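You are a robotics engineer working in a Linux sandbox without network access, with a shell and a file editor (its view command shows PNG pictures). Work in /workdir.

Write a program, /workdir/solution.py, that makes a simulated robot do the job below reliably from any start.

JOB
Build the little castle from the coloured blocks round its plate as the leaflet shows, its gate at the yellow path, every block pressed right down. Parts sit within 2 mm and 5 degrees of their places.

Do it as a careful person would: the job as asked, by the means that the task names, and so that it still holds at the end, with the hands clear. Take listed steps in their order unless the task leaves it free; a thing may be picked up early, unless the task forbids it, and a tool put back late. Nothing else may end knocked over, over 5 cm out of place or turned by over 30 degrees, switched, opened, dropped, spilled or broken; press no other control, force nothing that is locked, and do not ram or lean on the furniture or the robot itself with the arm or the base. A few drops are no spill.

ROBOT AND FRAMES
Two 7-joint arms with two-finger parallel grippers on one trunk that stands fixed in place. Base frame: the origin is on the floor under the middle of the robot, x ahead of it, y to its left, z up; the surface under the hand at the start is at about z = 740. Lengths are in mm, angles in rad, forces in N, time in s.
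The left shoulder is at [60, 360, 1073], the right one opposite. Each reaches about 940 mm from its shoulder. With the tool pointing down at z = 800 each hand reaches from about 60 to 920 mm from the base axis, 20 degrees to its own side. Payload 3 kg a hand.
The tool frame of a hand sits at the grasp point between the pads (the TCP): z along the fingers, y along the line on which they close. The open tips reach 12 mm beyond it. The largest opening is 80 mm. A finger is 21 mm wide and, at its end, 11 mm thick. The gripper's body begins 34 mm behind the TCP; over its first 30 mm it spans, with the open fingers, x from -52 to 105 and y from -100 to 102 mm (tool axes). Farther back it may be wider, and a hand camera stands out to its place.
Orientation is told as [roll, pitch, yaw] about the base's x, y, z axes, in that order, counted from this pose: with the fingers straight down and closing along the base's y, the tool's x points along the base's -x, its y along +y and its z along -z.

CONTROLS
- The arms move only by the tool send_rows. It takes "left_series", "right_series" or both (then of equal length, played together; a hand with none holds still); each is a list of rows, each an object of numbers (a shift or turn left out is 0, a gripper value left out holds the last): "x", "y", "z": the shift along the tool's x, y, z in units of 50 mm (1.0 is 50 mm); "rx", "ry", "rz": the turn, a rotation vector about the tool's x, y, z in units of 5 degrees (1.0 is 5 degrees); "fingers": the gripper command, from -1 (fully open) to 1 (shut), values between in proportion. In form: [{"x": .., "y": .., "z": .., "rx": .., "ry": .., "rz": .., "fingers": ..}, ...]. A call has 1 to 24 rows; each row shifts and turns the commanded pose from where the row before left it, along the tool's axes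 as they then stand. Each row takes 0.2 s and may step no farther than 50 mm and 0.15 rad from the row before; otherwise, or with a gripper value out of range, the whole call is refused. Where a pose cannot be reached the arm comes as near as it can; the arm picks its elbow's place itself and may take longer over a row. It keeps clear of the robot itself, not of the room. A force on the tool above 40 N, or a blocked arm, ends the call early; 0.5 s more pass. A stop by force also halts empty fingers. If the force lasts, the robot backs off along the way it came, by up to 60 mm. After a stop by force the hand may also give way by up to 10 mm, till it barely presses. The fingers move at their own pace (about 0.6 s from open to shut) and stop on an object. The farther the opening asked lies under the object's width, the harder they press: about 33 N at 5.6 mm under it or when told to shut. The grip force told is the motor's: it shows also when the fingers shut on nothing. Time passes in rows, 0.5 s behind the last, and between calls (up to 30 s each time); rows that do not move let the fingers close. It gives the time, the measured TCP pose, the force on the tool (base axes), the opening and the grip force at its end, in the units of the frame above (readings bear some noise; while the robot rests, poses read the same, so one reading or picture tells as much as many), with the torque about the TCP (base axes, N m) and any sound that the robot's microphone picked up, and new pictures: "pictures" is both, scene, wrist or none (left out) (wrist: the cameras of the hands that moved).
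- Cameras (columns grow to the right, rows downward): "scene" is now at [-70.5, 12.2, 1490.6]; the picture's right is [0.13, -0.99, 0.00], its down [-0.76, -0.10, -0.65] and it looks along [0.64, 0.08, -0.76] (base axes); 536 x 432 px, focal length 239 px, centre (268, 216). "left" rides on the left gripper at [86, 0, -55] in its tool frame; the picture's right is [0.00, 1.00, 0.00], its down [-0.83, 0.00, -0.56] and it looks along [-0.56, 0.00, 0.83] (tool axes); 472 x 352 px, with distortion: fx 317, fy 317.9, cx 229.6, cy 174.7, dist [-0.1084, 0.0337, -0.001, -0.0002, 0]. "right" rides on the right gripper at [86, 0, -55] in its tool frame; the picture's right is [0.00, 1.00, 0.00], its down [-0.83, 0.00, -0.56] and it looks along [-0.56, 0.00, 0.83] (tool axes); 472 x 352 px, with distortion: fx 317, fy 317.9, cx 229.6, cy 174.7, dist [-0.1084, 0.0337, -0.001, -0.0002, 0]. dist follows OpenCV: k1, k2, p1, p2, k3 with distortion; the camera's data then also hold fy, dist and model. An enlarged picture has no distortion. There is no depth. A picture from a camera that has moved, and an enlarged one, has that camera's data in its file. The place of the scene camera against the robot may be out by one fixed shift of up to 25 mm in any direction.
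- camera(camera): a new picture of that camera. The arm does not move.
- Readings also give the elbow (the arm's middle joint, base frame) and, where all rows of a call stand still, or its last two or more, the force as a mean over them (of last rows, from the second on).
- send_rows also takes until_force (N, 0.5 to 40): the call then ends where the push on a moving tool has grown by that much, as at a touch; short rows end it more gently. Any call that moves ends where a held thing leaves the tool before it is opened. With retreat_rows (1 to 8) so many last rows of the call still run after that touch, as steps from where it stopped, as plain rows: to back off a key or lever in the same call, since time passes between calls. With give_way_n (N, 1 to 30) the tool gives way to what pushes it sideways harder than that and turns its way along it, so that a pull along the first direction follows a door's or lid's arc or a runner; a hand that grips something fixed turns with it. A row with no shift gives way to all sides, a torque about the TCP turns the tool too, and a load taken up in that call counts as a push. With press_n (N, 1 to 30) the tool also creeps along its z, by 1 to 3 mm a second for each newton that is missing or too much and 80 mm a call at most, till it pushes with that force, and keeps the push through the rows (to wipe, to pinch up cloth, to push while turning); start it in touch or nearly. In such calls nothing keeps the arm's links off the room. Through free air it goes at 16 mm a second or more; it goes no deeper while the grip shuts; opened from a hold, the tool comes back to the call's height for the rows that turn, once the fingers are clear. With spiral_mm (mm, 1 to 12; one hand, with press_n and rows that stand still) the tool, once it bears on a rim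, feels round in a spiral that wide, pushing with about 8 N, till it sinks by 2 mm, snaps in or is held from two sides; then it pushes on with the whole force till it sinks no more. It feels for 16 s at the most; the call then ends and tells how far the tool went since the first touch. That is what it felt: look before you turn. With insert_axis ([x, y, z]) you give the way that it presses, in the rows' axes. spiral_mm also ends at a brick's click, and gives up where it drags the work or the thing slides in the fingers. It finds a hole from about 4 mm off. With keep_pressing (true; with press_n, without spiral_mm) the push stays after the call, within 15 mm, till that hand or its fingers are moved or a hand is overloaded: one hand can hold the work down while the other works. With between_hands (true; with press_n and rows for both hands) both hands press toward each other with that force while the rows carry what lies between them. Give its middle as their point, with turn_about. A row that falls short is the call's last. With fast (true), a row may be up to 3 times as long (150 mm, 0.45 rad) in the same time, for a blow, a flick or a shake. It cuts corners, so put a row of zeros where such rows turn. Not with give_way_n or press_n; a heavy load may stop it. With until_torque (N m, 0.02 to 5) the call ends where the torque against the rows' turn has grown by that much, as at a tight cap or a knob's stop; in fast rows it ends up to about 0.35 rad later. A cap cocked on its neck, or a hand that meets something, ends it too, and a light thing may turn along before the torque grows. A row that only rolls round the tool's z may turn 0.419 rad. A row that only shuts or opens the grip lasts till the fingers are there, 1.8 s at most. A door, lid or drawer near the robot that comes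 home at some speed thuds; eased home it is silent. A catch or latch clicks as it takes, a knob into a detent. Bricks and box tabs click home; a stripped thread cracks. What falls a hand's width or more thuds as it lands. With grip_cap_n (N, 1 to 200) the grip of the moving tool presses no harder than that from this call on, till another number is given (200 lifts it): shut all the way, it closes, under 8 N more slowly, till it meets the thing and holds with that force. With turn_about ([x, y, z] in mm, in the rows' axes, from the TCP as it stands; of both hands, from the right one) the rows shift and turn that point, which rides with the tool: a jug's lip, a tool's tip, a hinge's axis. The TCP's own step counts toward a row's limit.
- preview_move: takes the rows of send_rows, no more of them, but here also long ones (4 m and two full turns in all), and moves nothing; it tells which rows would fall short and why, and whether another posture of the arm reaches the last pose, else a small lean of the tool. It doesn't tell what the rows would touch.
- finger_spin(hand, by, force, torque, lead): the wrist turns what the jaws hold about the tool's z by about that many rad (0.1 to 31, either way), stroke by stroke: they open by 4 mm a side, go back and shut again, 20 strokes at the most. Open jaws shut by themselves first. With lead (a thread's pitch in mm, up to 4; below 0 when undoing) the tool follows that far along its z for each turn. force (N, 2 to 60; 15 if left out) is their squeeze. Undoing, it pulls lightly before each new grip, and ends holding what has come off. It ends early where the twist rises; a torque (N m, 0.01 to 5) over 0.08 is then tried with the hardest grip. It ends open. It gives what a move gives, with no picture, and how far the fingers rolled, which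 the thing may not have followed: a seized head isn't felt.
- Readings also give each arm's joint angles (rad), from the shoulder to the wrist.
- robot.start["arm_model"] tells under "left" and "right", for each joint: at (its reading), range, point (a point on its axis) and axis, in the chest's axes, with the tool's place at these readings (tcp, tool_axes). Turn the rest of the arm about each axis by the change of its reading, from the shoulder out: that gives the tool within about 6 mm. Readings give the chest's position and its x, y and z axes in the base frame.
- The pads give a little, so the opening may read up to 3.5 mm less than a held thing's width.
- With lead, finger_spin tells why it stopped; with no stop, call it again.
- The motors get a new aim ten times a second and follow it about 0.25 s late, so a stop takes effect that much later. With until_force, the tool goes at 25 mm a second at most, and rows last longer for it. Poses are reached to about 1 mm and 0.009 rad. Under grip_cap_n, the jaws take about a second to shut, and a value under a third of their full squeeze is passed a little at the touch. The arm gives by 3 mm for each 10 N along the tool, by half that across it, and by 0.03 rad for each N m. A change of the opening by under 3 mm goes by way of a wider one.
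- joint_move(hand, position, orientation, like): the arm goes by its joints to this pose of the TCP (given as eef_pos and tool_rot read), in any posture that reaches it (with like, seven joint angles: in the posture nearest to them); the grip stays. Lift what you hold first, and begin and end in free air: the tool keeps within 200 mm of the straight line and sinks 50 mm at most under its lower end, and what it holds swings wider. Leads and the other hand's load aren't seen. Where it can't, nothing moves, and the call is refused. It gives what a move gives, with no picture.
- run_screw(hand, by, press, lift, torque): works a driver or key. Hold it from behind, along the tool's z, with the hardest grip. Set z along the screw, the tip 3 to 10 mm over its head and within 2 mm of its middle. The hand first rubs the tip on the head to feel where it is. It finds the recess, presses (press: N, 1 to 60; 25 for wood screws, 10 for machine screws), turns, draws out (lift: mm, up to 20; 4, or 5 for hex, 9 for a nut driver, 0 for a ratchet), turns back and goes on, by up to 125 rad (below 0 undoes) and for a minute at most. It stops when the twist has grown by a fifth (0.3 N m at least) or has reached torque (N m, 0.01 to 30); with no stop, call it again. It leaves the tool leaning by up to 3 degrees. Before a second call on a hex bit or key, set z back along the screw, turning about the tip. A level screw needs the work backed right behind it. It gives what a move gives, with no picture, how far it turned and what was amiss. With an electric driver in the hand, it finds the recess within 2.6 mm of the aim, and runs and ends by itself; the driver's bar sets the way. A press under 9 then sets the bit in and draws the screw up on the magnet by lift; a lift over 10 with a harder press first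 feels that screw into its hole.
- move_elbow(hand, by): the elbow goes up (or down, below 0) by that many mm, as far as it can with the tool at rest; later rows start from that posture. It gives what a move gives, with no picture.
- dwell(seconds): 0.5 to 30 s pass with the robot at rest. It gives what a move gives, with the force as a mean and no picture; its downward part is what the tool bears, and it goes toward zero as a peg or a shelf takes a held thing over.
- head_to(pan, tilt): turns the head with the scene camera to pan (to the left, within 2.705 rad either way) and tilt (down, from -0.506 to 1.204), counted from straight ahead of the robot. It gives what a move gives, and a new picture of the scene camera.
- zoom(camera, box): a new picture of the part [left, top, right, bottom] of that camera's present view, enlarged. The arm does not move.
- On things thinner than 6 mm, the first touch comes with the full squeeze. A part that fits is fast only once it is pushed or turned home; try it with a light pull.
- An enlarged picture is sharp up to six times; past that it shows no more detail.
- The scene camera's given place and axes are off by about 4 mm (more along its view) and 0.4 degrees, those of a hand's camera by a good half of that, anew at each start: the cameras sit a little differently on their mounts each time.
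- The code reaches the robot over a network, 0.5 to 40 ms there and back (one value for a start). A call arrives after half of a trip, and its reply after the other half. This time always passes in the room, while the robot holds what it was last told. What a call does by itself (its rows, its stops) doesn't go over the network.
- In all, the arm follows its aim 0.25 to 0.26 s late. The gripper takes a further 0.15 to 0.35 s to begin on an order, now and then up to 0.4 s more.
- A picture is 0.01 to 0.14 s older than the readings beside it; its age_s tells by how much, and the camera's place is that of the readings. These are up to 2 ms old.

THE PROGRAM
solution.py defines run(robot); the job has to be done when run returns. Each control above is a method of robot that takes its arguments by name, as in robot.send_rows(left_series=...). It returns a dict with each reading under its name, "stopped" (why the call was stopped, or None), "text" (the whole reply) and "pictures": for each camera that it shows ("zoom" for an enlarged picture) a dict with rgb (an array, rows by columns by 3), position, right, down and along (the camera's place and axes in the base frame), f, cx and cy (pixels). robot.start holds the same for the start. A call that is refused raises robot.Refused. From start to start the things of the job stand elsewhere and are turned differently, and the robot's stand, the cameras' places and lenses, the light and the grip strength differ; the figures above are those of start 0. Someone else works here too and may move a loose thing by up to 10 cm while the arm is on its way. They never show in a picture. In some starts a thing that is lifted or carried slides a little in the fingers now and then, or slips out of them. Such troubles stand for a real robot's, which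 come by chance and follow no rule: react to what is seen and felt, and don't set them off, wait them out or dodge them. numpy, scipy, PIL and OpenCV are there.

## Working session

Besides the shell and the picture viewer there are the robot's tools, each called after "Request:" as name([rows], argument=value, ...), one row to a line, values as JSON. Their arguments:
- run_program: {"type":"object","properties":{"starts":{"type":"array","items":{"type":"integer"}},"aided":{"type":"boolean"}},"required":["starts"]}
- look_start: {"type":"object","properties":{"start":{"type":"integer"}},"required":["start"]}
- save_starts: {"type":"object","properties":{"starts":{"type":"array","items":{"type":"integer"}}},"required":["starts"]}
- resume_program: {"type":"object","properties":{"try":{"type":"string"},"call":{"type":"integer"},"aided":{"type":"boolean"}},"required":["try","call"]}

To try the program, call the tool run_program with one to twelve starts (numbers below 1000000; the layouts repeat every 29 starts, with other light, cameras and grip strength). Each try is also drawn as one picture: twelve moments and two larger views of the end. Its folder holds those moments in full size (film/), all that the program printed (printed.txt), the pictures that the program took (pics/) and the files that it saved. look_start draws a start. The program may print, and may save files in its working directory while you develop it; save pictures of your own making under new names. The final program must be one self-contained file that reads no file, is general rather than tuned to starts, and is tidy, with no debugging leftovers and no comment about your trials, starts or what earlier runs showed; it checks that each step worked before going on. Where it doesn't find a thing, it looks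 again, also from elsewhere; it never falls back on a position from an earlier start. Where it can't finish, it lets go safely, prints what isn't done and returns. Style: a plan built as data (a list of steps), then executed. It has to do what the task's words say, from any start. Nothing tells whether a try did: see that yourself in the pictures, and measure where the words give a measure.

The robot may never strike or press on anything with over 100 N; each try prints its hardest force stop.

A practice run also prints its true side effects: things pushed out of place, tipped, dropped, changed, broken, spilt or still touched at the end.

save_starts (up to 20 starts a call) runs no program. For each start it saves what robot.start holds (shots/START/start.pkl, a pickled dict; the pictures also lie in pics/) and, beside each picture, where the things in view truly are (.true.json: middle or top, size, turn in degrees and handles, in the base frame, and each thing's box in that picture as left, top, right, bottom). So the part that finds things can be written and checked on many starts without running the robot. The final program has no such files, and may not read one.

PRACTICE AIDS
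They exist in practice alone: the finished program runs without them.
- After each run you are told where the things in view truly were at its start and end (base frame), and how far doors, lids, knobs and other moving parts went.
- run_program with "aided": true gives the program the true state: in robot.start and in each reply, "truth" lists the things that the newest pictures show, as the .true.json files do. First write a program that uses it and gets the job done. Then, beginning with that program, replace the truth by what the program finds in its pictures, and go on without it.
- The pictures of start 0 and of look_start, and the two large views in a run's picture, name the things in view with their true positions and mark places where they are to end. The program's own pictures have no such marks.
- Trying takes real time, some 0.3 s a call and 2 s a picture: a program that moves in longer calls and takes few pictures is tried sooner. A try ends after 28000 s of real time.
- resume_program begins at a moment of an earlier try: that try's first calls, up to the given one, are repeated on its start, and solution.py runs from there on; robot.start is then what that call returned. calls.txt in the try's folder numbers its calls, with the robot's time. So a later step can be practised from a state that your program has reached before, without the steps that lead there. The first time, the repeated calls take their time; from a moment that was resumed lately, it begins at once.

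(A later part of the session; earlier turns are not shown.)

```bash
cd /workdir; ls; cat make.sh; wc -l src/*; cat src/a_head.py
```

```text
__pycache__
base.py
make.sh
pics
runs
shots
solution.py
src
start0
tmp
#!/bin/bash
cd /workdir
cat src/a_head.py src/b_vision.py src/c_arm.py src/d_world.py src/e_build.py > solution.py
[ "$1" = final ] || cat src/dev.py ${1:+src/$1.py} >> solution.py
python3 -m py_compile solution.py
  226 src/a_head.py
  392 src/b_vision.py
  178 src/c_arm.py
  171 src/d_world.py
  112 src/dev.py
  315 src/e_build.py
   12 src/surveyonly.py
 1406 total
"""Build the block castle that the leaflet shows.

The hand cameras are calibrated on the plate, the loose blocks are found by fitting their
outlines, and each is then fetched, measured in the hand, pressed home and checked.
Lengths are in mm, angles in rad, forces in N. Poses are 4 x 4 matrices in the base frame.
"""
import itertools
from collections import namedtuple
from functools import lru_cache

import cv2
import numpy as np

# What a pixel shows.
WOOD, GREY, RED, GREEN, BLUE, YELLOW, UNSEEN = range(7)
COLOURS = {RED: "red", GREEN: "green", BLUE: "blue", YELLOW: "yellow"}
BACKGROUND = (WOOD, GREY)
BLEACHED_RIM = 3.5  # so much of a block's edge may lose its colour in glare or grazing light

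# Seen from the path, columns 0..7 run left to right and rows 0..3 front to back.
# A slot names the first stud that its block covers and the way that the block runs from there.
Slot = namedtuple("Slot", "step colour studs column row course runs")
PLAN = [
    Slot(2, BLUE, 3, 0, 1, 0, "back"),
    Slot(2, BLUE, 3, 7, 1, 0, "back"),
    Slot(3, RED, 3, 0, 0, 0, "across"),
    Slot(3, RED, 3, 5, 0, 0, "across"),
    Slot(4, GREEN, 1, 0, 3, 1, "back"),
    Slot(4, GREEN, 1, 7, 3, 1, "back"),
    Slot(4, YELLOW, 2, 0, 0, 1, "back"),
    Slot(4, YELLOW, 2, 7, 0, 1, "back"),
    Slot(5, GREEN, 2, 1, 0, 1, "across"),
    Slot(5, GREEN, 2, 5, 0, 1, "across"),
    Slot(6, RED, 4, 2, 0, 2, "across"),
    Slot(7, BLUE, 2, 0, 0, 2, "across"),
    Slot(7, BLUE, 2, 6, 0, 2, "across"),
    Slot(8, YELLOW, 1, 0, 0, 3, "across"),
    Slot(8, YELLOW, 2, 3, 0, 3, "across"),
    Slot(8, YELLOW, 1, 7, 0, 3, "across"),
    Slot(9, RED, 1, 0, 0, 4, "across"),
]

# A block's frame lies in the middle of its underside: x along it, z toward the studs.
PITCH = 33.0
WIDTH = 32.4
COURSE = 38.0
HEIGHT = 58.0
STUD_HALF = 13.7

# The plate's frame lies in the middle of its top face: x away from the path, y to the left.
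TABLE_Z = 740.0
PLATE_HALF = (93.3, 147.3)
PLATE_THICK = 9.0
FIRST_ROW = -37.2
PATH_HALF, PATH_DEPTH = 31.1, 38.0

# The leaflet's frame lies in the middle of its lower edge: x toward its back.
LEAFLET_HALF, LEAFLET_LENGTH, LEAFLET_LEAN = 212.0, 300.0, 0.52

PAD_CENTRE = 3.5    # along the tool's z
FINGER_REACH = 12.0
GRIP_HEIGHT = 36.0  # of the TCP in a block: the fingertips clear the studs of the course below
HOVER = 75.0        # above a grasp or a seat, where the hand looks before it goes down
PRESS_FORCE = 16.0
DOWN = np.array([0.0, 0.0, -1.0])
ATTEMPTS = 5


class Mishap(Exception):
    """A step did not go as planned."""


# ---------------------------------------------------------------- geometry

def turn(vector):
    return cv2.Rodrigues(np.asarray(vector, float))[0]


def turn_vector(rotation):
    sine = (rotation - rotation.T)[[2, 0, 1], [1, 2, 0]] / 2
    length = np.linalg.norm(sine)
    angle = np.arctan2(length, (np.trace(rotation) - 1) / 2)
    return sine * angle / length if length > 1e-9 else cv2.Rodrigues(rotation)[0][:, 0]


def frame(position=(0, 0, 0), rotation=np.eye(3)):
    pose = np.eye(4)
    pose[:3, :3], pose[:3, 3] = rotation, position
    return pose


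def spin(vector):
    return frame(rotation=turn(vector))


def level(x, y, z, yaw):
    return frame((x, y, z), turn((0, 0, yaw)))


def lifted(pose, height):
    return frame((0, 0, height)) @ pose


def inverse(pose):
    return frame(-pose[:3, :3].T @ pose[:3, 3], pose[:3, :3].T)


def transform(pose, points):
    return np.asarray(points, float) @ pose[:3, :3].T + pose[:3, 3]


def heading(pose):
    return np.arctan2(pose[1, 0], pose[0, 0])


def wrap(angle):
    return (angle + np.pi) % (2 * np.pi) - np.pi


def apart(first, second):
    """The distance and the angle between two poses."""
    step = inverse(first) @ second
    return np.linalg.norm(step[:3, 3]), np.linalg.norm(turn_vector(step[:3, :3]))


def pointing_down(roll, pitch, yaw):
    return turn((0, 0, yaw)) @ turn((0, pitch, 0)) @ turn((roll, 0, 0)) @ np.diag([-1.0, 1.0, -1.0])


def corners(low, high):
    return np.array(list(itertools.product(*zip(low, high))), float)


# A shape is a list of convex parts, each given by its vertices.

def rounded_rectangle(half_x, half_y, radius, z):
    return np.array([(sx * (half_x - radius + radius * np.cos(a)), sy * (half_y - radius + radius * np.sin(a)), z)
                     for sx in (1, -1) for sy in (1, -1) for a in np.linspace(0, np.pi / 2, 3)])


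def stud_part(x, y, base):
    angles = np.linspace(0, 2 * np.pi, 24, endpoint=False)
    ring = np.c_[np.cos(angles), np.sin(angles)]
    ring /= (np.abs(ring) ** 2.67).sum(1, keepdims=True) ** (1 / 2.67)
    profile = [(STUD_HALF, 0.0)] + [(STUD_HALF - 8 * (1 - np.cos(a)), HEIGHT - COURSE - 6.5 * (1 - np.sin(a)))
                                    for a in np.linspace(0, np.pi / 2, 5)]
    return np.vstack([np.c_[ring * half + (x, y), np.full(len(ring), base + z)] for half, z in profile])


def half_length(studs):
    return (PITCH * (studs - 1) + WIDTH) / 2


def stud_places(studs):
    return PITCH * (np.arange(studs) - (studs - 1) / 2)


@lru_cache(None)
def block_shape(studs):
    body = np.vstack([rounded_rectangle(half_length(studs) - inset, WIDTH / 2 - inset, 1.5, z)
                      for inset, z in ((0.1, 0), (0.1, COURSE - 0.8), (0.9, COURSE))])
    return [body] + [stud_part(x, 0, COURSE) for x in stud_places(studs)]


PLATE_SHAPE = [np.vstack([rounded_rectangle(*PLATE_HALF, 3, z) for z in (-0.5, 0.5 - PLATE_THICK)])] + [
    stud_part(FIRST_ROW + PITCH * row, y, 0) for row in range(4) for y in stud_places(8)]
PATH_SHAPE = [corners((-PLATE_HALF[0], -PATH_HALF, 0), (PATH_DEPTH - PLATE_HALF[0], PATH_HALF, 0.1))]
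LEAFLET_SHAPE = [transform(spin((0, LEAFLET_LEAN, 0)), corners((0, -LEAFLET_HALF, 0), (2, LEAFLET_HALF, LEAFLET_LENGTH)))]


class Boxes:
    """Solid boxes, each given as (pose, low corner, high corner)."""

    def __init__(self, boxes):
        self.into = np.array([inverse(pose @ frame(np.add(low, high) / 2)) for pose, low, high in boxes])
        self.half = np.array([np.subtract(high, low) / 2 for _, low, high in boxes])[:, None]

    def local(self, points):
        return points @ self.into[:, :3, :3].transpose(0, 2, 1) + self.into[:, None, :3, 3]

    def distances(self, points):
        """From each box to each point; below zero inside."""
        beyond = np.abs(self.local(points)) - self.half
        return np.sqrt((np.maximum(beyond, 0) ** 2).sum(2)) + np.minimum(beyond.max(2), 0)

    def distance(self, points):
        return self.distances(points).min(0)

    def gaps(self, spheres):
        """From each box to the nearest of the spheres (x, y, z, radius)."""
        return (self.distances(spheres[:, :3]) - spheres[:, 3]).min(1)

    def hide(self, points, eye):
        """Which of the points a box hides from the eye."""
        start = self.local(eye[None])
        way = self.local(points) - start + 1e-9
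        first, second = (-self.half - start) / way, (self.half - start) / way
        enters, leaves = np.minimum(first, second).max(2), np.maximum(first, second).min(2)
        return ((enters < leaves) & (enters < 0.99) & (leaves > 0)).any(0)


class Block:
    def __init__(self, colour, studs, pose):
        self.colour, self.studs, self.pose = colour, studs, pose
        self.shape = block_shape(studs)

    def at(self, pose):
        return Block(self.colour, self.studs, pose)

    def centre(self):
        return transform(self.pose, (0, 0, HEIGHT / 2))

    def upright(self):
        return self.pose[2, 2] > 0.98

    def crown(self):
        """The shape of whatever is uppermost. Only that keeps its colour: the sides may mirror the table."""
        up = self.pose[2, :3]
        top = (self.shape[0] @ up).max() - 1
        return [part + np.maximum(top - part @ up, 0)[:, None] * up for part in self.shape]

    def boxes(self):
        half, reach = half_length(self.studs), stud_places(self.studs)[-1] + STUD_HALF
        return [(self.pose, (-half, -WIDTH / 2, 0), (half, WIDTH / 2, COURSE)),
                (self.pose, (-reach, -STUD_HALF, COURSE), (reach, STUD_HALF, HEIGHT))]
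```

```bash
cd /workdir; cat src/b_vision.py
```

```text
# ---------------------------------------------------------------- pictures

def classify(chroma):
    """Label pixels by their colour ratios, which light and shade hardly change."""
    redness, yellowness = chroma[..., 0], chroma[..., 1]
    labels = np.full(redness.shape, WOOD, np.uint8)
    labels[redness + yellowness < 0.45] = GREY
    labels[yellowness - 2 * redness > 0.6] = YELLOW
    labels[redness < np.where(labels == YELLOW, -0.1, -0.24)] = GREEN
    labels[yellowness < -0.12] = BLUE
    labels[redness > np.clip(1.6 * yellowness, 0.45, 0.72)] = RED
    return labels


def sample(image, pixels, interpolation=cv2.INTER_NEAREST, outside=UNSEEN):
    pixels = pixels.astype(np.float32)
    return cv2.remap(image, pixels[..., 0], pixels[..., 1], interpolation, borderValue=outside)


def grown(mask, radius):
    return cv2.distanceTransform((~mask).astype(np.uint8), cv2.DIST_L2, 3) <= radius


class Picture:
    """An undistorted, labelled picture. A hand's picture is placed by the tool and the arm's mount."""

    def __init__(self, data, arm=None):
        self.focal = np.array([data["f"], data.get("fy", data["f"])])
        self.middle = np.array([data["cx"], data["cy"]]) - 0.5
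        rgb = data["rgb"]
        if data.get("dist") is not None:
            matrix = np.vstack([np.c_[np.diag(self.focal), self.middle], (0, 0, 1)])
            rgb = cv2.undistort(rgb, matrix, np.array(data["dist"], float))
        self.rgb = rgb.astype(np.float32)
        self.chroma = -np.diff(np.log(cv2.GaussianBlur(self.rgb, (0, 0), 0.7) + 4), axis=2)
        self.labels = classify(self.chroma)
        if arm is None:
            self.camera = frame(data["position"], np.c_[data["right"], data["down"], data["along"]])
        else:
            self.tool = arm.tool
            self.camera = arm.tool @ arm.mount
            fingers = grown(self.silhouette(finger_shape(arm.gap + 3), arm.tool), 14)
            self.labels[fingers & np.isin(self.labels, BACKGROUND)] = UNSEEN

    def pixels(self, points):
        """Where points given in the camera's frame show."""
        return points[..., :2] / np.maximum(points[..., 2:], 5.0) * self.focal + self.middle

    def project(self, points):
        return self.pixels(transform(inverse(self.camera), points))

    def scale(self, point):
        """Pixels per mm at a point."""
        return self.focal[0] / max(transform(inverse(self.camera), point)[2], 30.0)

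    def shows(self, point, margin=0.0):
        pixel, border = self.project(point), margin * self.scale(point)
        return bool(np.all(pixel > border) and np.all(pixel < np.array(self.labels.shape[::-1]) - border))

    def fill(self, parts):
        mask = np.zeros(self.labels.shape, np.uint8)
        for pixels in parts:
            hull = cv2.convexHull(np.clip(pixels * 16, -3e5, 3e5).round().astype(np.int32))
            cv2.fillConvexPoly(mask, hull, 1, shift=4)
        return mask

    def silhouette(self, shape, pose):
        return self.fill([self.project(transform(pose, part)) for part in shape]) > 0

    def outline(self, shape, relative):
        """Points on the outline of a shape posed in the camera's frame, with their pixels and normals."""
        parts = [self.pixels(transform(relative, part)) for part in shape]
        points, normals = [], []
        for part, pixels in zip(shape, parts):
            first = cv2.convexHull(pixels.astype(np.float32), returnPoints=False)[:, 0]
            second = np.roll(first, -1)
            sides = pixels[second] - pixels[first]
            lengths = np.hypot(*sides.T) + 1e-9
            ends = np.cumsum(lengths)
            marks = np.arange(1.0, ends[-1], max(3.0, ends[-1] / 400))
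            side = np.searchsorted(ends, marks)
            back = ((ends[side] - marks) / lengths[side])[:, None]
            points.append(part[first[side]] * back + part[second[side]] * (1 - back))
            normals.append(sides[side, ::-1] * (1, -1) / lengths[side, None])
        points, normals = np.vstack(points), np.vstack(normals)
        pixels = self.pixels(transform(relative, points))
        if len(points):
            free = sample(self.fill(parts), (pixels + 2.5 * normals)[None])[0] == 0
            points, pixels, normals = points[free], pixels[free], normals[free]
        return points, pixels, normals

    def edges(self, pixels, normals, inside, outside, reach, rim):
        """How far along each normal the nearest change from inside to outside lies; nan for none.

        The labels may end up to rim short of it, where glare or grazing light bleach a block.
        """
        def profile(image, offsets, interpolation=cv2.INTER_LINEAR):
            return sample(image, pixels[:, None] + normals[:, None] * offsets[..., None], interpolation)

        steps = np.arange(-reach - rim - 3, reach + 3.1, 0.5)
        labels = profile(self.labels, steps, cv2.INTER_NEAREST)
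        within, beyond = np.isin(labels, inside), np.isin(labels, outside)
        windows = np.lib.stride_tricks.sliding_window_view
        changes = windows(within, 12, 1)[..., :6].all(2) & ~within[:, 6:-5] & windows(beyond, 12, 1)[..., 9:].all(2)
        places = steps[5:-6] + 0.25
        offsets = places[np.where(changes, np.abs(places), np.inf).argmin(1)]
        if rim:
            steps = np.arange(-3, rim + 2, 0.5)
            chroma = profile(self.chroma, offsets[:, None] + steps)
            jumps = np.linalg.norm(chroma[:, 6:] - chroma[:, :-6], axis=2)
            clear = jumps >= np.maximum(0.45 * jumps.max(1, keepdims=True), 0.1)
            clear[:, 1:] &= jumps[:, 1:] >= jumps[:, :-1]
            offsets = offsets + np.where(clear, steps[3:-3], 0).max(1)
        for _ in range(2):
            colours = profile(self.rgb, offsets[:, None] + np.arange(-2.5, 2.6, 0.5))
            colours = colours - colours[:, -1:]
            contrast = (colours[:, 0] ** 2).sum(1)
            share = np.clip((colours * colours[:, :1]).sum(2) / (contrast[:, None] + 1), 0, 1)
            offsets = offsets + share.sum(1) / 2 - 2.75
        return np.where(changes.any(1) & (contrast > 100) & (np.abs(offsets) < reach + 1), offsets, np.nan)


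# A shape seen in a picture: relative(values) is its pose in the camera's frame, inside and outside are
# the labels at its outline, and screen holds what may hide it. A block's colour ends somewhere between
# two outlines: leeway is 1 for the inner one and -1 for the outer one.
Sight = namedtuple("Sight", "picture shape relative inside outside leeway screen", defaults=(0, None))


def find_outline(sight, values, reach):
    """The outline points of a sight that meet an edge within reach (mm), their normals and those edges."""
    picture, relative = sight.picture, sight.relative(values)
    points, pixels, normals = picture.outline(sight.shape, relative)
    if len(points) and sight.screen is not None:
        shown = ~sight.screen.hide(transform(picture.camera @ relative, points), picture.camera[:3, 3])
        points, pixels, normals = points[shown], pixels[shown], normals[shown]
    if not len(points):
        return points, normals, pixels, 1.0
    scale = picture.focal[0] / max(relative[2, 3], 30.0)
    span = max(3.0, reach * scale)
    offsets = picture.edges(pixels, normals, sight.inside, sight.outside, span, abs(sight.leeway) * BLEACHED_RIM * scale)
    met = offsets * sight.leeway < 1 + scale
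    return points[met], normals[met], pixels[met] + normals[met] * offsets[met, None], span


def fit(start, spreads, sights, reaches):
    """Adjust the values until the outlines lie on the pictures' edges.

    Gives the values and the number of outline points that agree with them.
    """
    start = np.array(start, float)
    values, stiffness, agreeing = start.copy(), 1 / np.array(spreads, float) ** 2, 0
    for reach in reaches:
        outlines = [find_outline(sight, values, reach) for sight in sights]

        def misfit(trial):
            return np.concatenate([np.zeros(0)] + [
                ((sight.picture.pixels(transform(sight.relative(trial), points)) - edges) * normals).sum(1)
                for sight, (points, normals, edges, _) in zip(sights, outlines)])

        errors = misfit(values)
        if len(errors) < 10:
            return values, 0
        tolerance = np.concatenate([np.full(len(points), span / 4) for points, _, _, span in outlines])
        slopes = np.stack([(misfit(values + 1e-4 * axis) - errors) / 1e-4 for axis in np.eye(len(values))], 1)
        step = np.zeros(len(values))
        for _ in range(8):
            weights = 1 / (1 + ((errors + slopes @ step) / tolerance) ** 2)
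            step = -np.linalg.solve(slopes.T @ (slopes * weights[:, None]) + np.diag(stiffness),
                                    slopes.T @ (weights * errors) + stiffness * (values - start))
        values = values + step
        agreeing = int((np.abs(errors + slopes @ step) < 2 * tolerance).sum())
    return values, agreeing


def fit_block(block, pose_of, spreads, pictures, reaches, others=()):
    """The block in that pose_of(values) which suits the pictures best, and how many outline points agree."""
    outside = [label for label in (*BACKGROUND, *COLOURS) if label != block.colour]
    screen = Boxes([box for other in others for box in other.boxes()]) if others else None
    sights = [Sight(picture, shape, lambda values, view=inverse(picture.camera): view @ pose_of(values),
                    [block.colour], outside, leeway, screen)
              for picture in pictures for shape, leeway in ((block.shape, -1), (block.crown(), 1))]
    values, agreeing = fit(np.zeros(len(spreads)), spreads, sights, reaches)
    return block.at(pose_of(values)), agreeing


def sliding(pose, pivot):
    """Poses reached by shifting along x and y and turning about the upright through pivot."""
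    return lambda values: level(*(pivot + (values[0], values[1], 0)), values[2]) @ frame(-pivot) @ pose


Match = namedtuple("Match", "seen fill spill gain")


def match(block, pictures, others=()):
    """How well a block explains the pictures.

    seen: the area of its colour in its silhouettes; fill: the share of that against plain background
    on its crown; spill: the share of its surroundings with its colour that no other block accounts for.
    """
    own = pale = empty = spilt = around = 0.0
    for picture in pictures:
        scale = picture.scale(block.centre())
        inside = picture.silhouette(block.shape, block.pose)
        coloured = picture.labels == block.colour
        lacking = picture.silhouette(block.crown(), block.pose) & (picture.labels <= GREY)
        pale += lacking.sum() / scale ** 2
        empty += (lacking & ~grown(coloured, 1 + BLEACHED_RIM * scale)).sum() / scale ** 2
        for other in others:
            if other.colour == block.colour and np.linalg.norm(other.centre() - block.centre()) < 250:
                coloured &= ~grown(picture.silhouette(other.shape, other.pose), 1 + scale)
        ring = grown(inside, 1 + 6 * scale) & ~grown(inside, 1 + 1.5 * scale)
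        own += (inside & coloured).sum() / scale ** 2
        spilt += (ring & coloured).sum() / scale ** 2
        around += ring.sum() / scale ** 2
    return Match(own, own / (own + empty + 1), spilt / (around + 1), own - pale - empty)


class Map:
    """A grid of cells on a level plane."""

    def __init__(self, low, high, cell):
        self.low, self.cell = np.array(low, float), cell
        self.x, self.y = np.meshgrid(np.arange(low[0], high[0], cell), np.arange(low[1], high[1], cell), indexing="ij")

    def points(self, z):
        return np.stack([self.x, self.y, np.full(self.x.shape, z)], -1)

    def labels(self, picture, z):
        return sample(picture.labels, picture.project(self.points(z)))

    def search(self, layers, patterns, radius, yaws, window=np.s_[:, :]):
        """The (x, y, yaw) at which the patterns, functions of local x and y, suit their layers best."""
        ticks = np.arange(-(radius // self.cell), radius // self.cell + 1) * self.cell
        x, y = np.meshgrid(ticks, ticks, indexing="ij")
        best = (-np.inf,)
        for yaw in yaws:
            local = np.cos(yaw) * x + np.sin(yaw) * y, np.cos(yaw) * y - np.sin(yaw) * x
            score = sum(cv2.filter2D(layer[window].astype(np.float32), -1, pattern(*local).astype(np.float32),
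                                     borderType=cv2.BORDER_CONSTANT) for layer, pattern in zip(layers, patterns))
            cell = np.unravel_index(score.argmax(), score.shape)
            best = max(best, (score[cell], self.x[window][cell], self.y[window][cell], yaw))
        return best[1:]


def rectangle(x, y, low, high, half_y):
    return (x >= low) & (x <= high) & (np.abs(y) <= half_y)


def spot_plate(picture, low, high):
    """Roughly where the grey plate with its yellow path lies."""
    grid = Map(low, high, 4.0)
    labels = grid.labels(picture, TABLE_Z + PLATE_THICK)
    half_x, half_y = PLATE_HALF

    def plate(x, y):
        return 2.0 * rectangle(x, y, -half_x, half_x, half_y) - rectangle(x, y, -half_x - 30, half_x + 30, half_y + 30)

    def path(x, y):
        return 4.0 * rectangle(x, y, -half_x, PATH_DEPTH - half_x, PATH_HALF)

    grey = (labels == GREY) - 1.0 * (labels == WOOD)
    x, y, yaw = grid.search([grey, (labels == YELLOW) - 0.5 * (labels == GREY)], [plate, path], 220,
                            np.radians(np.arange(-180, 180, 4)))
    pose = level(x, y, TABLE_Z + PLATE_THICK, yaw)
    found = (picture.labels[picture.silhouette(PLATE_SHAPE, pose)] == GREY).sum()
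    return pose if found > 0.5 * 4 * half_x * half_y * picture.scale(pose[:3, 3]) ** 2 * -picture.camera[2, 2] else None


def calibrate(albums, plate):
    """The plate's pose and the cameras' mounts that together explain each hand's pictures of the plate."""
    def plate_of(values):
        return level(*(plate[:3, 3] + values[:3]), heading(plate) + values[3])

    def mount_of(values, hand):
        shift, angles = values[4:].reshape(-1, 2, 3)[hand]
        return NOMINAL_MOUNT @ frame(shift, turn(angles))

    sights = []
    for hand, album in enumerate(albums):
        for picture in album:
            def relative(values, tool=picture.tool, hand=hand):
                return inverse(tool @ mount_of(values, hand)) @ plate_of(values)
            sights += [Sight(picture, PLATE_SHAPE, relative, [GREY], [WOOD]),
                       Sight(picture, PATH_SHAPE, relative, [YELLOW, WOOD], [GREY])]
    spreads = [10, 10, 0.1, 0.1] + ([1] * 3 + [0.003] * 3) * len(albums)
    values, agreeing = fit(np.zeros(len(spreads)), spreads, sights, (14, 9, 5, 3, 2, 2))
    if agreeing < 60 * len(sights) or min(map(len, albums)) < 2:
        raise Mishap("the plate's outline is not clear in the hands' pictures")
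    return plate_of(values), [mount_of(values, hand) for hand in range(len(albums))]


def find_leaflet(pictures, plate):
    """The pose of the leaflet, from its pale lower edge behind the plate."""
    grid = Map(plate[:2, 3] + (PLATE_HALF[0], -600), plate[:2, 3] + (650, 600), 4.0)
    views = [grid.labels(picture, TABLE_Z + 2) for picture in pictures]
    pale, wood = (sum(1.0 * (labels == label) for labels in views) for label in BACKGROUND[::-1])
    layer = (pale - 2 * wood) / (pale + 2 * wood + 0.5)

    def edge(x, y):
        return 2.0 * rectangle(x, y, 0, 30, LEAFLET_HALF) - rectangle(x, y, -30, 30, LEAFLET_HALF + 30)

    x, y, yaw = grid.search([layer], [edge], 250, heading(plate) + np.radians(np.arange(-40, 41, 2)))
    pose = level(x, y, TABLE_Z + 2, yaw)
    pose_of = sliding(pose, pose[:3, 3])
    sights = [Sight(picture, LEAFLET_SHAPE, lambda values, view=inverse(picture.camera): view @ pose_of(values),
                    [GREY], [WOOD]) for picture in pictures if picture.shows(pose[:3, 3], -100)]
    values, agreeing = fit(np.zeros(3), (10, 10, 0.1), sights, (10, 6, 3))
    return pose_of(values) if agreeing > 60 else None


def resting(studs, table):
    """The ways in which a block can rest: poses over the middle of its body, the upright one first."""
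    middle, quarter = frame((0, 0, -COURSE / 2)), np.pi / 2
    poses = [frame((0, 0, table)), frame((0, 0, table + WIDTH / 2), turn((quarter, 0, 0))) @ middle]
    if studs > 1:
        poses.append(frame((0, 0, table + half_length(studs)), turn((0, quarter, 0))) @ middle)
    return poses


def best_views(pictures, point):
    def slant(picture):
        ray = point - picture.camera[:3, 3]
        return np.linalg.norm(ray) ** 2 / -ray[2]
    return sorted((picture for picture in pictures if picture.shows(point)), key=slant)[:4]


def settle(block, pictures, reaches, others):
    """The block, slid on the table to where its outline suits the pictures."""
    return fit_block(block, sliding(block.pose, block.centre()), (8, 8, 0.3), pictures, reaches, others)[0]


def identify(grid, patch, window, colour, pictures, table, others):
    """The block that best explains a patch of footprint, if any does."""
    views = best_views(pictures, grid.points(table + 25)[patch].mean(0))
    places = {}
    for studs in {slot.studs for slot in PLAN if slot.colour == colour} | {1}:
        def footprint(x, y, half=half_length(studs)):
            return rectangle(x, y, -half, half, WIDTH / 2)
        places[studs] = grid.search([2.0 * patch - 1], [footprint], 72, np.radians(np.arange(0, 180, 7.5)), window)

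    def tried(studs, rest, quarters):
        x, y, yaw = places[1 if abs(rest[2, 0]) > 0.5 else studs]
        guess = Block(colour, studs, level(x, y, 0, yaw + quarters * np.pi / 2) @ rest)
        block = settle(guess, views, (8, 6, 4, 3, 2), others)
        return match(block, views, others), block

    sizes = sorted({slot.studs for slot in PLAN if slot.colour == colour})
    trials = [tried(studs, resting(studs, table)[0], quarters) for studs in sizes
              for quarters in ((0, 1 / 3, 2 / 3) if studs == 1 else (0,))]
    fit_of, block = max(trials, key=lambda trial: trial[0].gain)
    if fit_of.fill < 0.96 or fit_of.spill > 0.03:
        trials += [tried(studs, rest, quarters) for studs in sizes for rest in resting(studs, table)[1:]
                   for quarters in ((0, 2) if studs > 1 and abs(rest[2, 0]) < 0.5 else range(4))]
        fit_of, block = max(trials, key=lambda trial: trial[0].gain * (1.05 if trial[1].upright() else 1))
    return block if fit_of.fill > 0.8 and fit_of.spill < 0.5 and fit_of.seen > 600 else None


def find_blocks(pictures, grid, table, fixed, built):
    """The blocks on the table, found where all views agree that a column is filled with one colour."""
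    votes = np.zeros((UNSEEN + 1, *grid.x.shape))
    for picture in pictures:
        castle = np.zeros(picture.labels.shape, bool)
        for block in built:
            castle |= picture.silhouette(block.shape, block.pose)
        bleached = grown(np.isin(picture.labels, list(COLOURS)), 3) & (picture.labels <= GREY)
        labels = np.where(grown(castle, 2) | bleached, UNSEEN, picture.labels).astype(np.uint8)
        for height in (30, 34, 38):
            votes += sample(labels, picture.project(grid.points(table + height))) == np.arange(UNSEEN + 1)[:, None, None]
    free = fixed.distance(grid.points(table + 5).reshape(-1, 3)).reshape(grid.x.shape) > 0
    leading = votes[RED:UNSEEN].argmax(0) + RED
    blocks = []
    for colour in COLOURS:
        filled = free & (leading == colour) & (votes[colour] >= 2) & (votes[colour] > 3 * (votes[WOOD] + votes[GREY]))
        while True:
            filled = cv2.morphologyEx(filled.astype(np.uint8), cv2.MORPH_OPEN, np.ones((3, 3), np.uint8))
            count, parts, stats, _ = cv2.connectedComponentsWithStats(filled, connectivity=4)
            if count < 2 or stats[1:, cv2.CC_STAT_AREA].max() * grid.cell ** 2 < 350:
                break
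            largest = 1 + stats[1:, cv2.CC_STAT_AREA].argmax()
            left, top, width, height = stats[largest, :4]
            window = np.s_[max(top - 25, 0):top + height + 25, max(left - 25, 0):left + width + 25]
            patch = parts == largest
            block = identify(grid, patch, window, colour, pictures, table, blocks + built)
            if block is not None:
                covered = Boxes(block.boxes()).distance(grid.points(table + 27)[patch]) < 7
                if covered.any():
                    blocks.append(block)
                    patch[patch] = covered
            filled[patch] = 0
    return blocks
```

```bash
cd /workdir; cat src/c_arm.py src/d_world.py
```

```text
# ---------------------------------------------------------------- the arms

NOMINAL_MOUNT = frame((86, 0, -55), turn((0, -0.597, 0)) @ turn((0, 0, np.pi / 2)))
OPEN = 80.0


def finger_shape(gap):
    """Both fingers in the tool's frame: each a tip and a shank that flares outward."""
    inner = gap / 2
    tip = corners((-10.5, inner, -5), (10.5, inner + 13, 12))
    shank = np.array([(x, inner + y, z) for x in (-10.5, 10.5)
                      for y, z in ((7, -3), (13, -3), (26, -25), (26, -36), (12, -36))], float)
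    return [part * (1, side, 1) for part in (tip, shank) for side in (1, -1)]


def surface(low, high, spacing):
    """Points on the faces of a box."""
    axes = [np.linspace(a, b, int(np.ceil((b - a) / spacing)) + 1) for a, b in zip(low, high)]
    points = np.array(list(itertools.product(*axes)))
    return points[((points == low) | (points == high)).any(1)]


@lru_cache(None)
def block_points(studs):
    return surface((-half_length(studs), -WIDTH / 2, 0), (half_length(studs), WIDTH / 2, HEIGHT), 20)


@lru_cache(None)
def hand_spheres(gap):
    """The hand as spheres (x, y, z, radius) in the tool's frame."""
    groups = []
    for part in finger_shape(gap):
        between = (part[:, None] + part[None]).reshape(-1, 3) / 2
        groups.append((np.unique(between, axis=0), 0))
    groups += [(surface((-14, -96, -60), (14, 96, -40), 16), 7),
               (surface((-16, -88, -92), (16, 88, -62), 30), 18),
               (surface((-44, -10, -78), (-36, 10, -56), 22), 11),
               (surface((82, -5, -68), (96, 5, -52), 16), 13),
               (np.array([(40, 0, -90), (62, 0, -77)]), 13),
               (np.array([(0, 0, z) for z in (-120, -160, -200, -250)]), 60),
               (np.array([(52, 52, -135), (52, -52, -135), (-52, 52, -135), (-52, -52, -135)]), 36)]
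    return np.vstack([np.c_[points, np.full(len(points), radius)] for points, radius in groups])


class Arm:
    """One arm: where it is, where it was told to be, and how it gets elsewhere."""

    def __init__(self, robot, name):
        self.robot, self.name = robot, name
        self.side = 1 if name == "left" else -1
        self.shoulder = np.array([60.0, 360.0 * self.side, 1073.0])
        self.rest = frame((320, 480 * self.side, 1060), pointing_down(0, 0, 0))
        self.mount = NOMINAL_MOUNT
        self.load = None  # the block in the fingers, posed in the tool's frame
        self.read(robot.start)
        self.aim = self.tool

    def read(self, reply):
        self.tool = frame(reply[self.name + "_eef_pos"], pointing_down(*reply[self.name + "_tool_rot"]))
        self.gap = reply[self.name + "_finger_gap"]

    def look(self):
        return Picture(self.robot.camera(camera=self.name)["pictures"][self.name], self)

    def angles(self, pose):
        """The tool's lean from straight down, its yaw as the wrist counts it, and the middle of that range."""
        axis = np.cross((0, 0, -1), pose[:3, 2])
        lean = axis * np.arccos(np.clip(-pose[2, 2], -1, 1)) / (np.linalg.norm(axis) + 1e-12)
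        upright = turn(-lean) @ pose[:3, :3]
        outward = pose[:3, 3] - self.shoulder
        middle = np.arctan2(outward[1], outward[0]) - self.side * np.pi / 4
        return lean, middle + wrap(np.arctan2(-upright[0, 1], upright[1, 1]) - middle), middle

    def wrist(self, pose):
        behind = transform(pose, (0, 0, -207))
        inward = self.shoulder - behind
        inward -= pose[:3, 2] * (inward @ pose[:3, 2])
        return behind + 88 * inward / np.linalg.norm(inward)

    def reaches(self, pose, slack=0.0):
        lean, yaw, middle = self.angles(pose)
        stretch = np.linalg.norm(self.wrist(pose) - self.shoulder)
        return 225 - slack < stretch < 710 + slack and abs(yaw - middle) < 2.65 + slack / 50 and np.linalg.norm(lean) < 1.1

    def spheres(self, pose, gap, load=None):
        """The hand, its load and the lowest place of the forearm, with the tool at this pose."""
        local = hand_spheres(round(gap))
        if load is not None:
            local = np.vstack([local, np.c_[transform(load.pose, block_points(load.studs)),
                                            np.zeros(len(block_points(load.studs)))]])
        wrist = self.wrist(pose)
        forearm = wrist + np.linspace(0, 0.5, 6)[:, None] * (self.shoulder - wrist)
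        return np.vstack([np.c_[transform(pose, local[:, :3]), local[:, 3]], np.c_[forearm, np.full(6, 65)]])

    def between(self, start, goal, shares):
        """Poses on the straight way from start to goal, turning the way that the wrist allows."""
        (lean, yaw, _), (goal_lean, goal_yaw, _) = self.angles(start), self.angles(goal)
        return [frame(start[:3, 3] + share * (goal[:3, 3] - start[:3, 3]),
                      turn(lean + share * (goal_lean - lean)) @ pointing_down(0, 0, yaw + share * (goal_yaw - yaw)))
                for share in shares]

    def steps(self, start, goal, length, angle):
        """How many steps of this length and angle the way takes."""
        (lean, yaw, _), (goal_lean, goal_yaw, _) = self.angles(start), self.angles(goal)
        turning = np.linalg.norm(goal_lean - lean) + abs(goal_yaw - yaw)
        return int(np.ceil(max(np.linalg.norm(goal[:3, 3] - start[:3, 3]) / length, turning / angle, 1)))

    def way(self, start, goal, length, angle):
        count = self.steps(start, goal, length, angle)
        return self.between(start, goal, np.arange(1, count + 1) / count)

    def rows(self, poses):
        rows = []
        for before, after in zip([self.aim] + poses, poses):
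            step = inverse(before) @ after
            numbers = np.r_[step[:3, 3] / 50, np.degrees(turn_vector(step[:3, :3])) / 5]
            rows.append(dict(zip(("x", "y", "z", "rx", "ry", "rz"), numbers.round(6).tolist())))
        return rows

    def can_follow(self, stations):
        """Whether the robot says that it can pass through these poses in turn."""
        poses = []
        for start, goal in zip([self.aim] + stations, stations):
            poses += self.way(start, goal, 400, 1.2)
        try:
            reply = self.robot.preview_move(**{self.name + "_series": self.rows(poses[:24])})
        except self.robot.Refused:
            return True
        return "fall short" not in reply["text"]

    def send(self, poses, gap=None, **options):
        """Run through the poses, one a row. Gives the reason if the robot stopped early."""
        for first in range(0, len(poses), 24):
            batch = poses[first:first + 24]
            rows = self.rows(batch)
            if gap is not None:
                rows[0]["fingers"] = 1 - 2 * min(gap, OPEN) / OPEN
            reply = self.robot.send_rows(**{self.name + "_series": rows}, **options)
            self.read(reply)
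            short = "out of reach" in reply["text"]
            self.aim = self.tool if reply["stopped"] or short else batch[-1]
            if reply["stopped"] or short:
                return reply["stopped"] or "a pose is out of reach"
        return None

    def move(self, goal, gap=None):
        """Go straight to a pose through free air, starting and ending gently."""
        count = self.steps(self.aim, goal, 31, 0.093) + 1
        shares = np.arange(1, count + 1) / count
        reason = self.send(self.between(self.aim, goal, shares ** 2 * (3 - 2 * shares)), gap)
        if reason:
            raise Mishap(reason)
        if apart(self.tool, goal)[0] > 5:
            self.aim = self.tool

    def trim(self, goal):
        """Bring the measured pose onto the goal."""
        for _ in range(3):
            distance, angle = apart(self.tool, goal)
            if distance < 0.45 and angle < 0.008:
                break
            error = turn_vector(goal[:3, :3] @ self.tool[:3, :3].T)
            share = 1.0 if angle > 0.02 else 0.5 if angle > 0.006 else 0.0
            self.move(frame(self.aim[:3, 3] + goal[:3, 3] - self.tool[:3, 3], turn(share * error) @ self.aim[:3, :3]))

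    def feel(self, direction, stages, force):
        """Advance by stages of (distance, step) till the push has grown by force. Gives whether it did."""
        marks = np.cumsum(np.concatenate([
            np.full(int(np.ceil(distance / step)), distance / np.ceil(distance / step)) for distance, step in stages]))
        reason = self.send([frame(mark * np.array(direction)) @ self.aim for mark in marks], until_force=force)
        if reason and "force" not in reason:
            raise Mishap(reason)
        return bool(reason)

    def fingers(self, gap):
        self.send([self.aim], gap)



# ---------------------------------------------------------------- the table

# Views of the plate for calibration: yaw from the way out of the shoulder, pitch, distance.
PLATE_VIEWS = [(0.0, 0.45, 340), (1.2, 0.0, 300), (-1.3, 0.2, 300), (-2.7, 0.4, 300)]
# Rounds of views of the table, as places in the plate's frame. The later ones serve if a block is missing.
TABLE_VIEWS = [[(x, y) for y, xs in ((390, (0, 220)), (130, (220, 0)), (-130, (0, 220)), (-390, (220, 0))) for x in xs],
               [(x, y) for y in (480, 240, 0, -240, -480) for x in (-110, 110, 320)]]


class Site:
    """What stands on the table, and safe ways for the hands among it."""

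    def __init__(self, robot):
        self.robot = robot
        self.arms = [Arm(robot, "left"), Arm(robot, "right")]
        self.plate = self.leaflet = None
        self.loose, self.built = [], []
        self.ground = []  # points known to lie on the table
        self.calibrated = self.surveyed = False

    def seat(self, slot):
        """The block of a slot, in its place."""
        back = slot.runs == "back"
        middle = (slot.studs - 1) / 2
        x = FIRST_ROW + PITCH * (slot.row + middle * back)
        y = PITCH * (3.5 - slot.column - middle * (not back))
        return Block(slot.colour, slot.studs, self.plate @ level(x, y, COURSE * slot.course, 0 if back else np.pi / 2))

    def fixtures(self):
        boxes = [(frame(), (200, -1500, 0), (1500, 1500, TABLE_Z))]
        if self.plate is not None:
            across = stud_places(8)[-1] + STUD_HALF
            boxes += [(self.plate, (-PLATE_HALF[0], -PLATE_HALF[1], -PLATE_THICK), (*PLATE_HALF, 0)),
                      (self.plate, (FIRST_ROW - STUD_HALF, -across, 0),
                       (FIRST_ROW + 3 * PITCH + STUD_HALF, across, HEIGHT - COURSE))]
        if self.leaflet is not None:
            boxes.append((self.leaflet @ spin((0, LEAFLET_LEAN, 0)), (-4, -LEAFLET_HALF - 4, -5),
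                          (150, LEAFLET_HALF + 4, LEAFLET_LENGTH + 4)))
        return boxes

    def obstacles(self, arm, loose=None, parked=True):
        """All that this arm must keep clear of, with the other hand at its rest or where it is now."""
        blocks = self.built + (self.loose if loose is None else loose)
        hands = [(other.rest if parked else other.aim, (-90, -120, -330), (120, 120, 30))
                 for other in self.arms if other is not arm]
        return Boxes(self.fixtures() + hands + [box for block in blocks for box in block.boxes()])

    def route(self, arm, start, goal, gap, load=None, parked=True):
        """Stations on a short way up, across and down that has room to spare; None if there is none."""
        obstacles = self.obstacles(arm, parked=parked)

        def room(pose):
            return obstacles.gaps(arm.spheres(pose, gap, load)).min() if arm.reaches(pose, 6) else -np.inf

        def raised(pose, height, inward):
            outward = (pose[:3, 3] - arm.shoulder) * (1, 1, 0)
            inward = min(inward / np.linalg.norm(outward), max(1 - 450 / np.linalg.norm(outward), 0))
            return lifted(frame(-inward * outward) @ pose, max(height - pose[2, 3], 0))

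        least = min(room(start) - 2, room(goal) - 2, 8)
        best, lowest = None, np.inf
        for rise, inward in itertools.product((0, 30, 70, 120, 180, 250), (0, 60, 180)):
            height = min(start[2, 3], goal[2, 3]) + rise
            stations = [raised(start, height, inward), raised(goal, height, inward), goal]
            legs = [(first, second) for first, second in zip([start] + stations, stations) if max(apart(first, second)) > 0.01]
            cost = sum(apart(*leg)[0] for leg in legs)
            for pose in (pose for leg in legs for pose in arm.way(*leg, 25, 0.25)):
                if cost < lowest:
                    free = room(pose)
                    cost += max(35 - free, 0) ** 2 / 6 if free > least else np.inf
            if cost < lowest:
                best, lowest = [second for _, second in legs], cost
        return best

    def travel(self, arm, goal, gap=None):
        """Take a hand through free air to a pose, with the other one out of the way."""
        if goal is not arm.rest:
            self.park([other for other in self.arms if other is not arm])
        stations = self.route(arm, arm.aim, goal, max(arm.gap, gap or 0), arm.load, parked=False)
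        if stations is None:
            raise Mishap("no clear way for the %s hand" % arm.name)
        for station in stations:
            arm.move(station, gap)

    def park(self, arms):
        for arm in arms:
            if apart(arm.aim, arm.rest)[0] > 10:
                self.travel(arm, arm.rest, OPEN)

    def view(self, arm, target, distance, yaw, pitch):
        """Pictures of a point: one, from nearer the shoulder if need be, or none."""
        rotation = pointing_down(0, pitch, yaw)
        pose = frame(-rotation @ transform(arm.mount, (0, 0, distance)), rotation)
        axis = np.cross(target - arm.shoulder, (0, 0, 1))
        obstacles = self.obstacles(arm)
        for swing in np.arange(0, 0.8, 0.15):
            goal = frame(target, turn(swing * axis / np.linalg.norm(axis))) @ pose
            if arm.reaches(goal, -10) and obstacles.gaps(arm.spheres(goal, OPEN)).min() > 40:
                self.travel(arm, goal, OPEN)
                return [arm.look()]
        return []

    def nearest_arm(self, point):
        return min(self.arms, key=lambda arm: np.linalg.norm(point - arm.shoulder))

    def find_plate(self):
        """Spot the plate with the head, then measure it and calibrate the hands' cameras on it."""
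        self.park(self.arms)
        for pan, tilt in ((0, 0.87), (-0.4, 0.8), (0.4, 0.8)):
            picture = Picture(self.robot.head_to(pan=pan, tilt=tilt)["pictures"]["scene"])
            rough = spot_plate(picture, (200, -700), (950, 700))
            if rough is None:
                continue
            for picture in self.view(self.nearest_arm(rough[:3, 3]), rough[:3, 3], 400, heading(rough), 0.45):
                self.plate = spot_plate(picture, rough[:2, 3] - 260, rough[:2, 3] + 260)
            if self.plate is not None:
                break
        else:
            raise Mishap("the plate is not to be seen")
        albums = []
        for arm in self.arms:
            outward = self.plate[:3, 3] - arm.shoulder
            albums.append([picture for yaw, pitch, distance in PLATE_VIEWS for picture in self.view(
                arm, self.plate[:3, 3], distance, np.arctan2(outward[1], outward[0]) + arm.side * yaw, pitch)])
        self.plate, mounts = calibrate(albums, self.plate)
        for arm, mount in zip(self.arms, mounts):
            arm.mount = mount
        self.calibrated = True

    def survey(self):
        """Find the leaflet and all loose blocks afresh."""
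        pictures = []
        grid = Map(self.plate[:2, 3] - (280, 680), self.plate[:2, 3] + (480, 680), 3.0)
        for places in TABLE_VIEWS:
            for x, y in places:
                target = transform(self.plate, (x, y, 0))
                pictures += self.view(self.nearest_arm(target), target, 450, heading(self.plate), 0.55)
            leaflet = find_leaflet(pictures, self.plate)
            self.leaflet = self.leaflet if leaflet is None else leaflet
            self.loose = find_blocks(pictures, grid, TABLE_Z, Boxes(self.fixtures()), self.built)
            if self.leaflet is not None and len(self.loose + self.built) >= len(PLAN):
                break
        if self.leaflet is None:
            raise Mishap("the leaflet is not to be seen")
        self.ground += [block.centre()[:2] for block in self.loose]
        self.surveyed = True

    def confirm(self, block, picture):
        """Measure a loose block in a close picture, and check that nothing near it has moved."""
        others = [other for other in self.loose + self.built if other is not block]
        measured = settle(block, [picture], (6, 3, 2, 1.2, 1.2), others)
        agreement = match(measured, [picture], others)
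        if agreement.fill < 0.93 or agreement.spill > 0.05 or agreement.seen < 300:
            raise Mishap("the block is not where it was")
        block.pose = measured.pose
        strange = picture.silhouette([corners((-60, -60, 0), (60, 60, 30))], level(*block.centre()[:2], TABLE_Z, 0))
        strange &= np.isin(picture.labels, list(COLOURS))
        known = picture.silhouette(PATH_SHAPE, self.plate) | picture.silhouette(LEAFLET_SHAPE, self.leaflet)
        for other in others + [block]:
            known |= picture.silhouette(other.shape, other.pose)
        scale = picture.scale(block.centre())
        if (strange & ~grown(known, 5 * scale)).sum() > 200 * scale ** 2:
            raise Mishap("something has been moved near the block")

    def verify(self, seat, picture):
        """Check in a close picture that a block is in its seat."""
        others = [other for other in self.loose + self.built if other is not seat]
        measured = settle(seat, [picture], (6, 3, 2, 1.2), others)
        return measured, match(measured, [picture], others)
```

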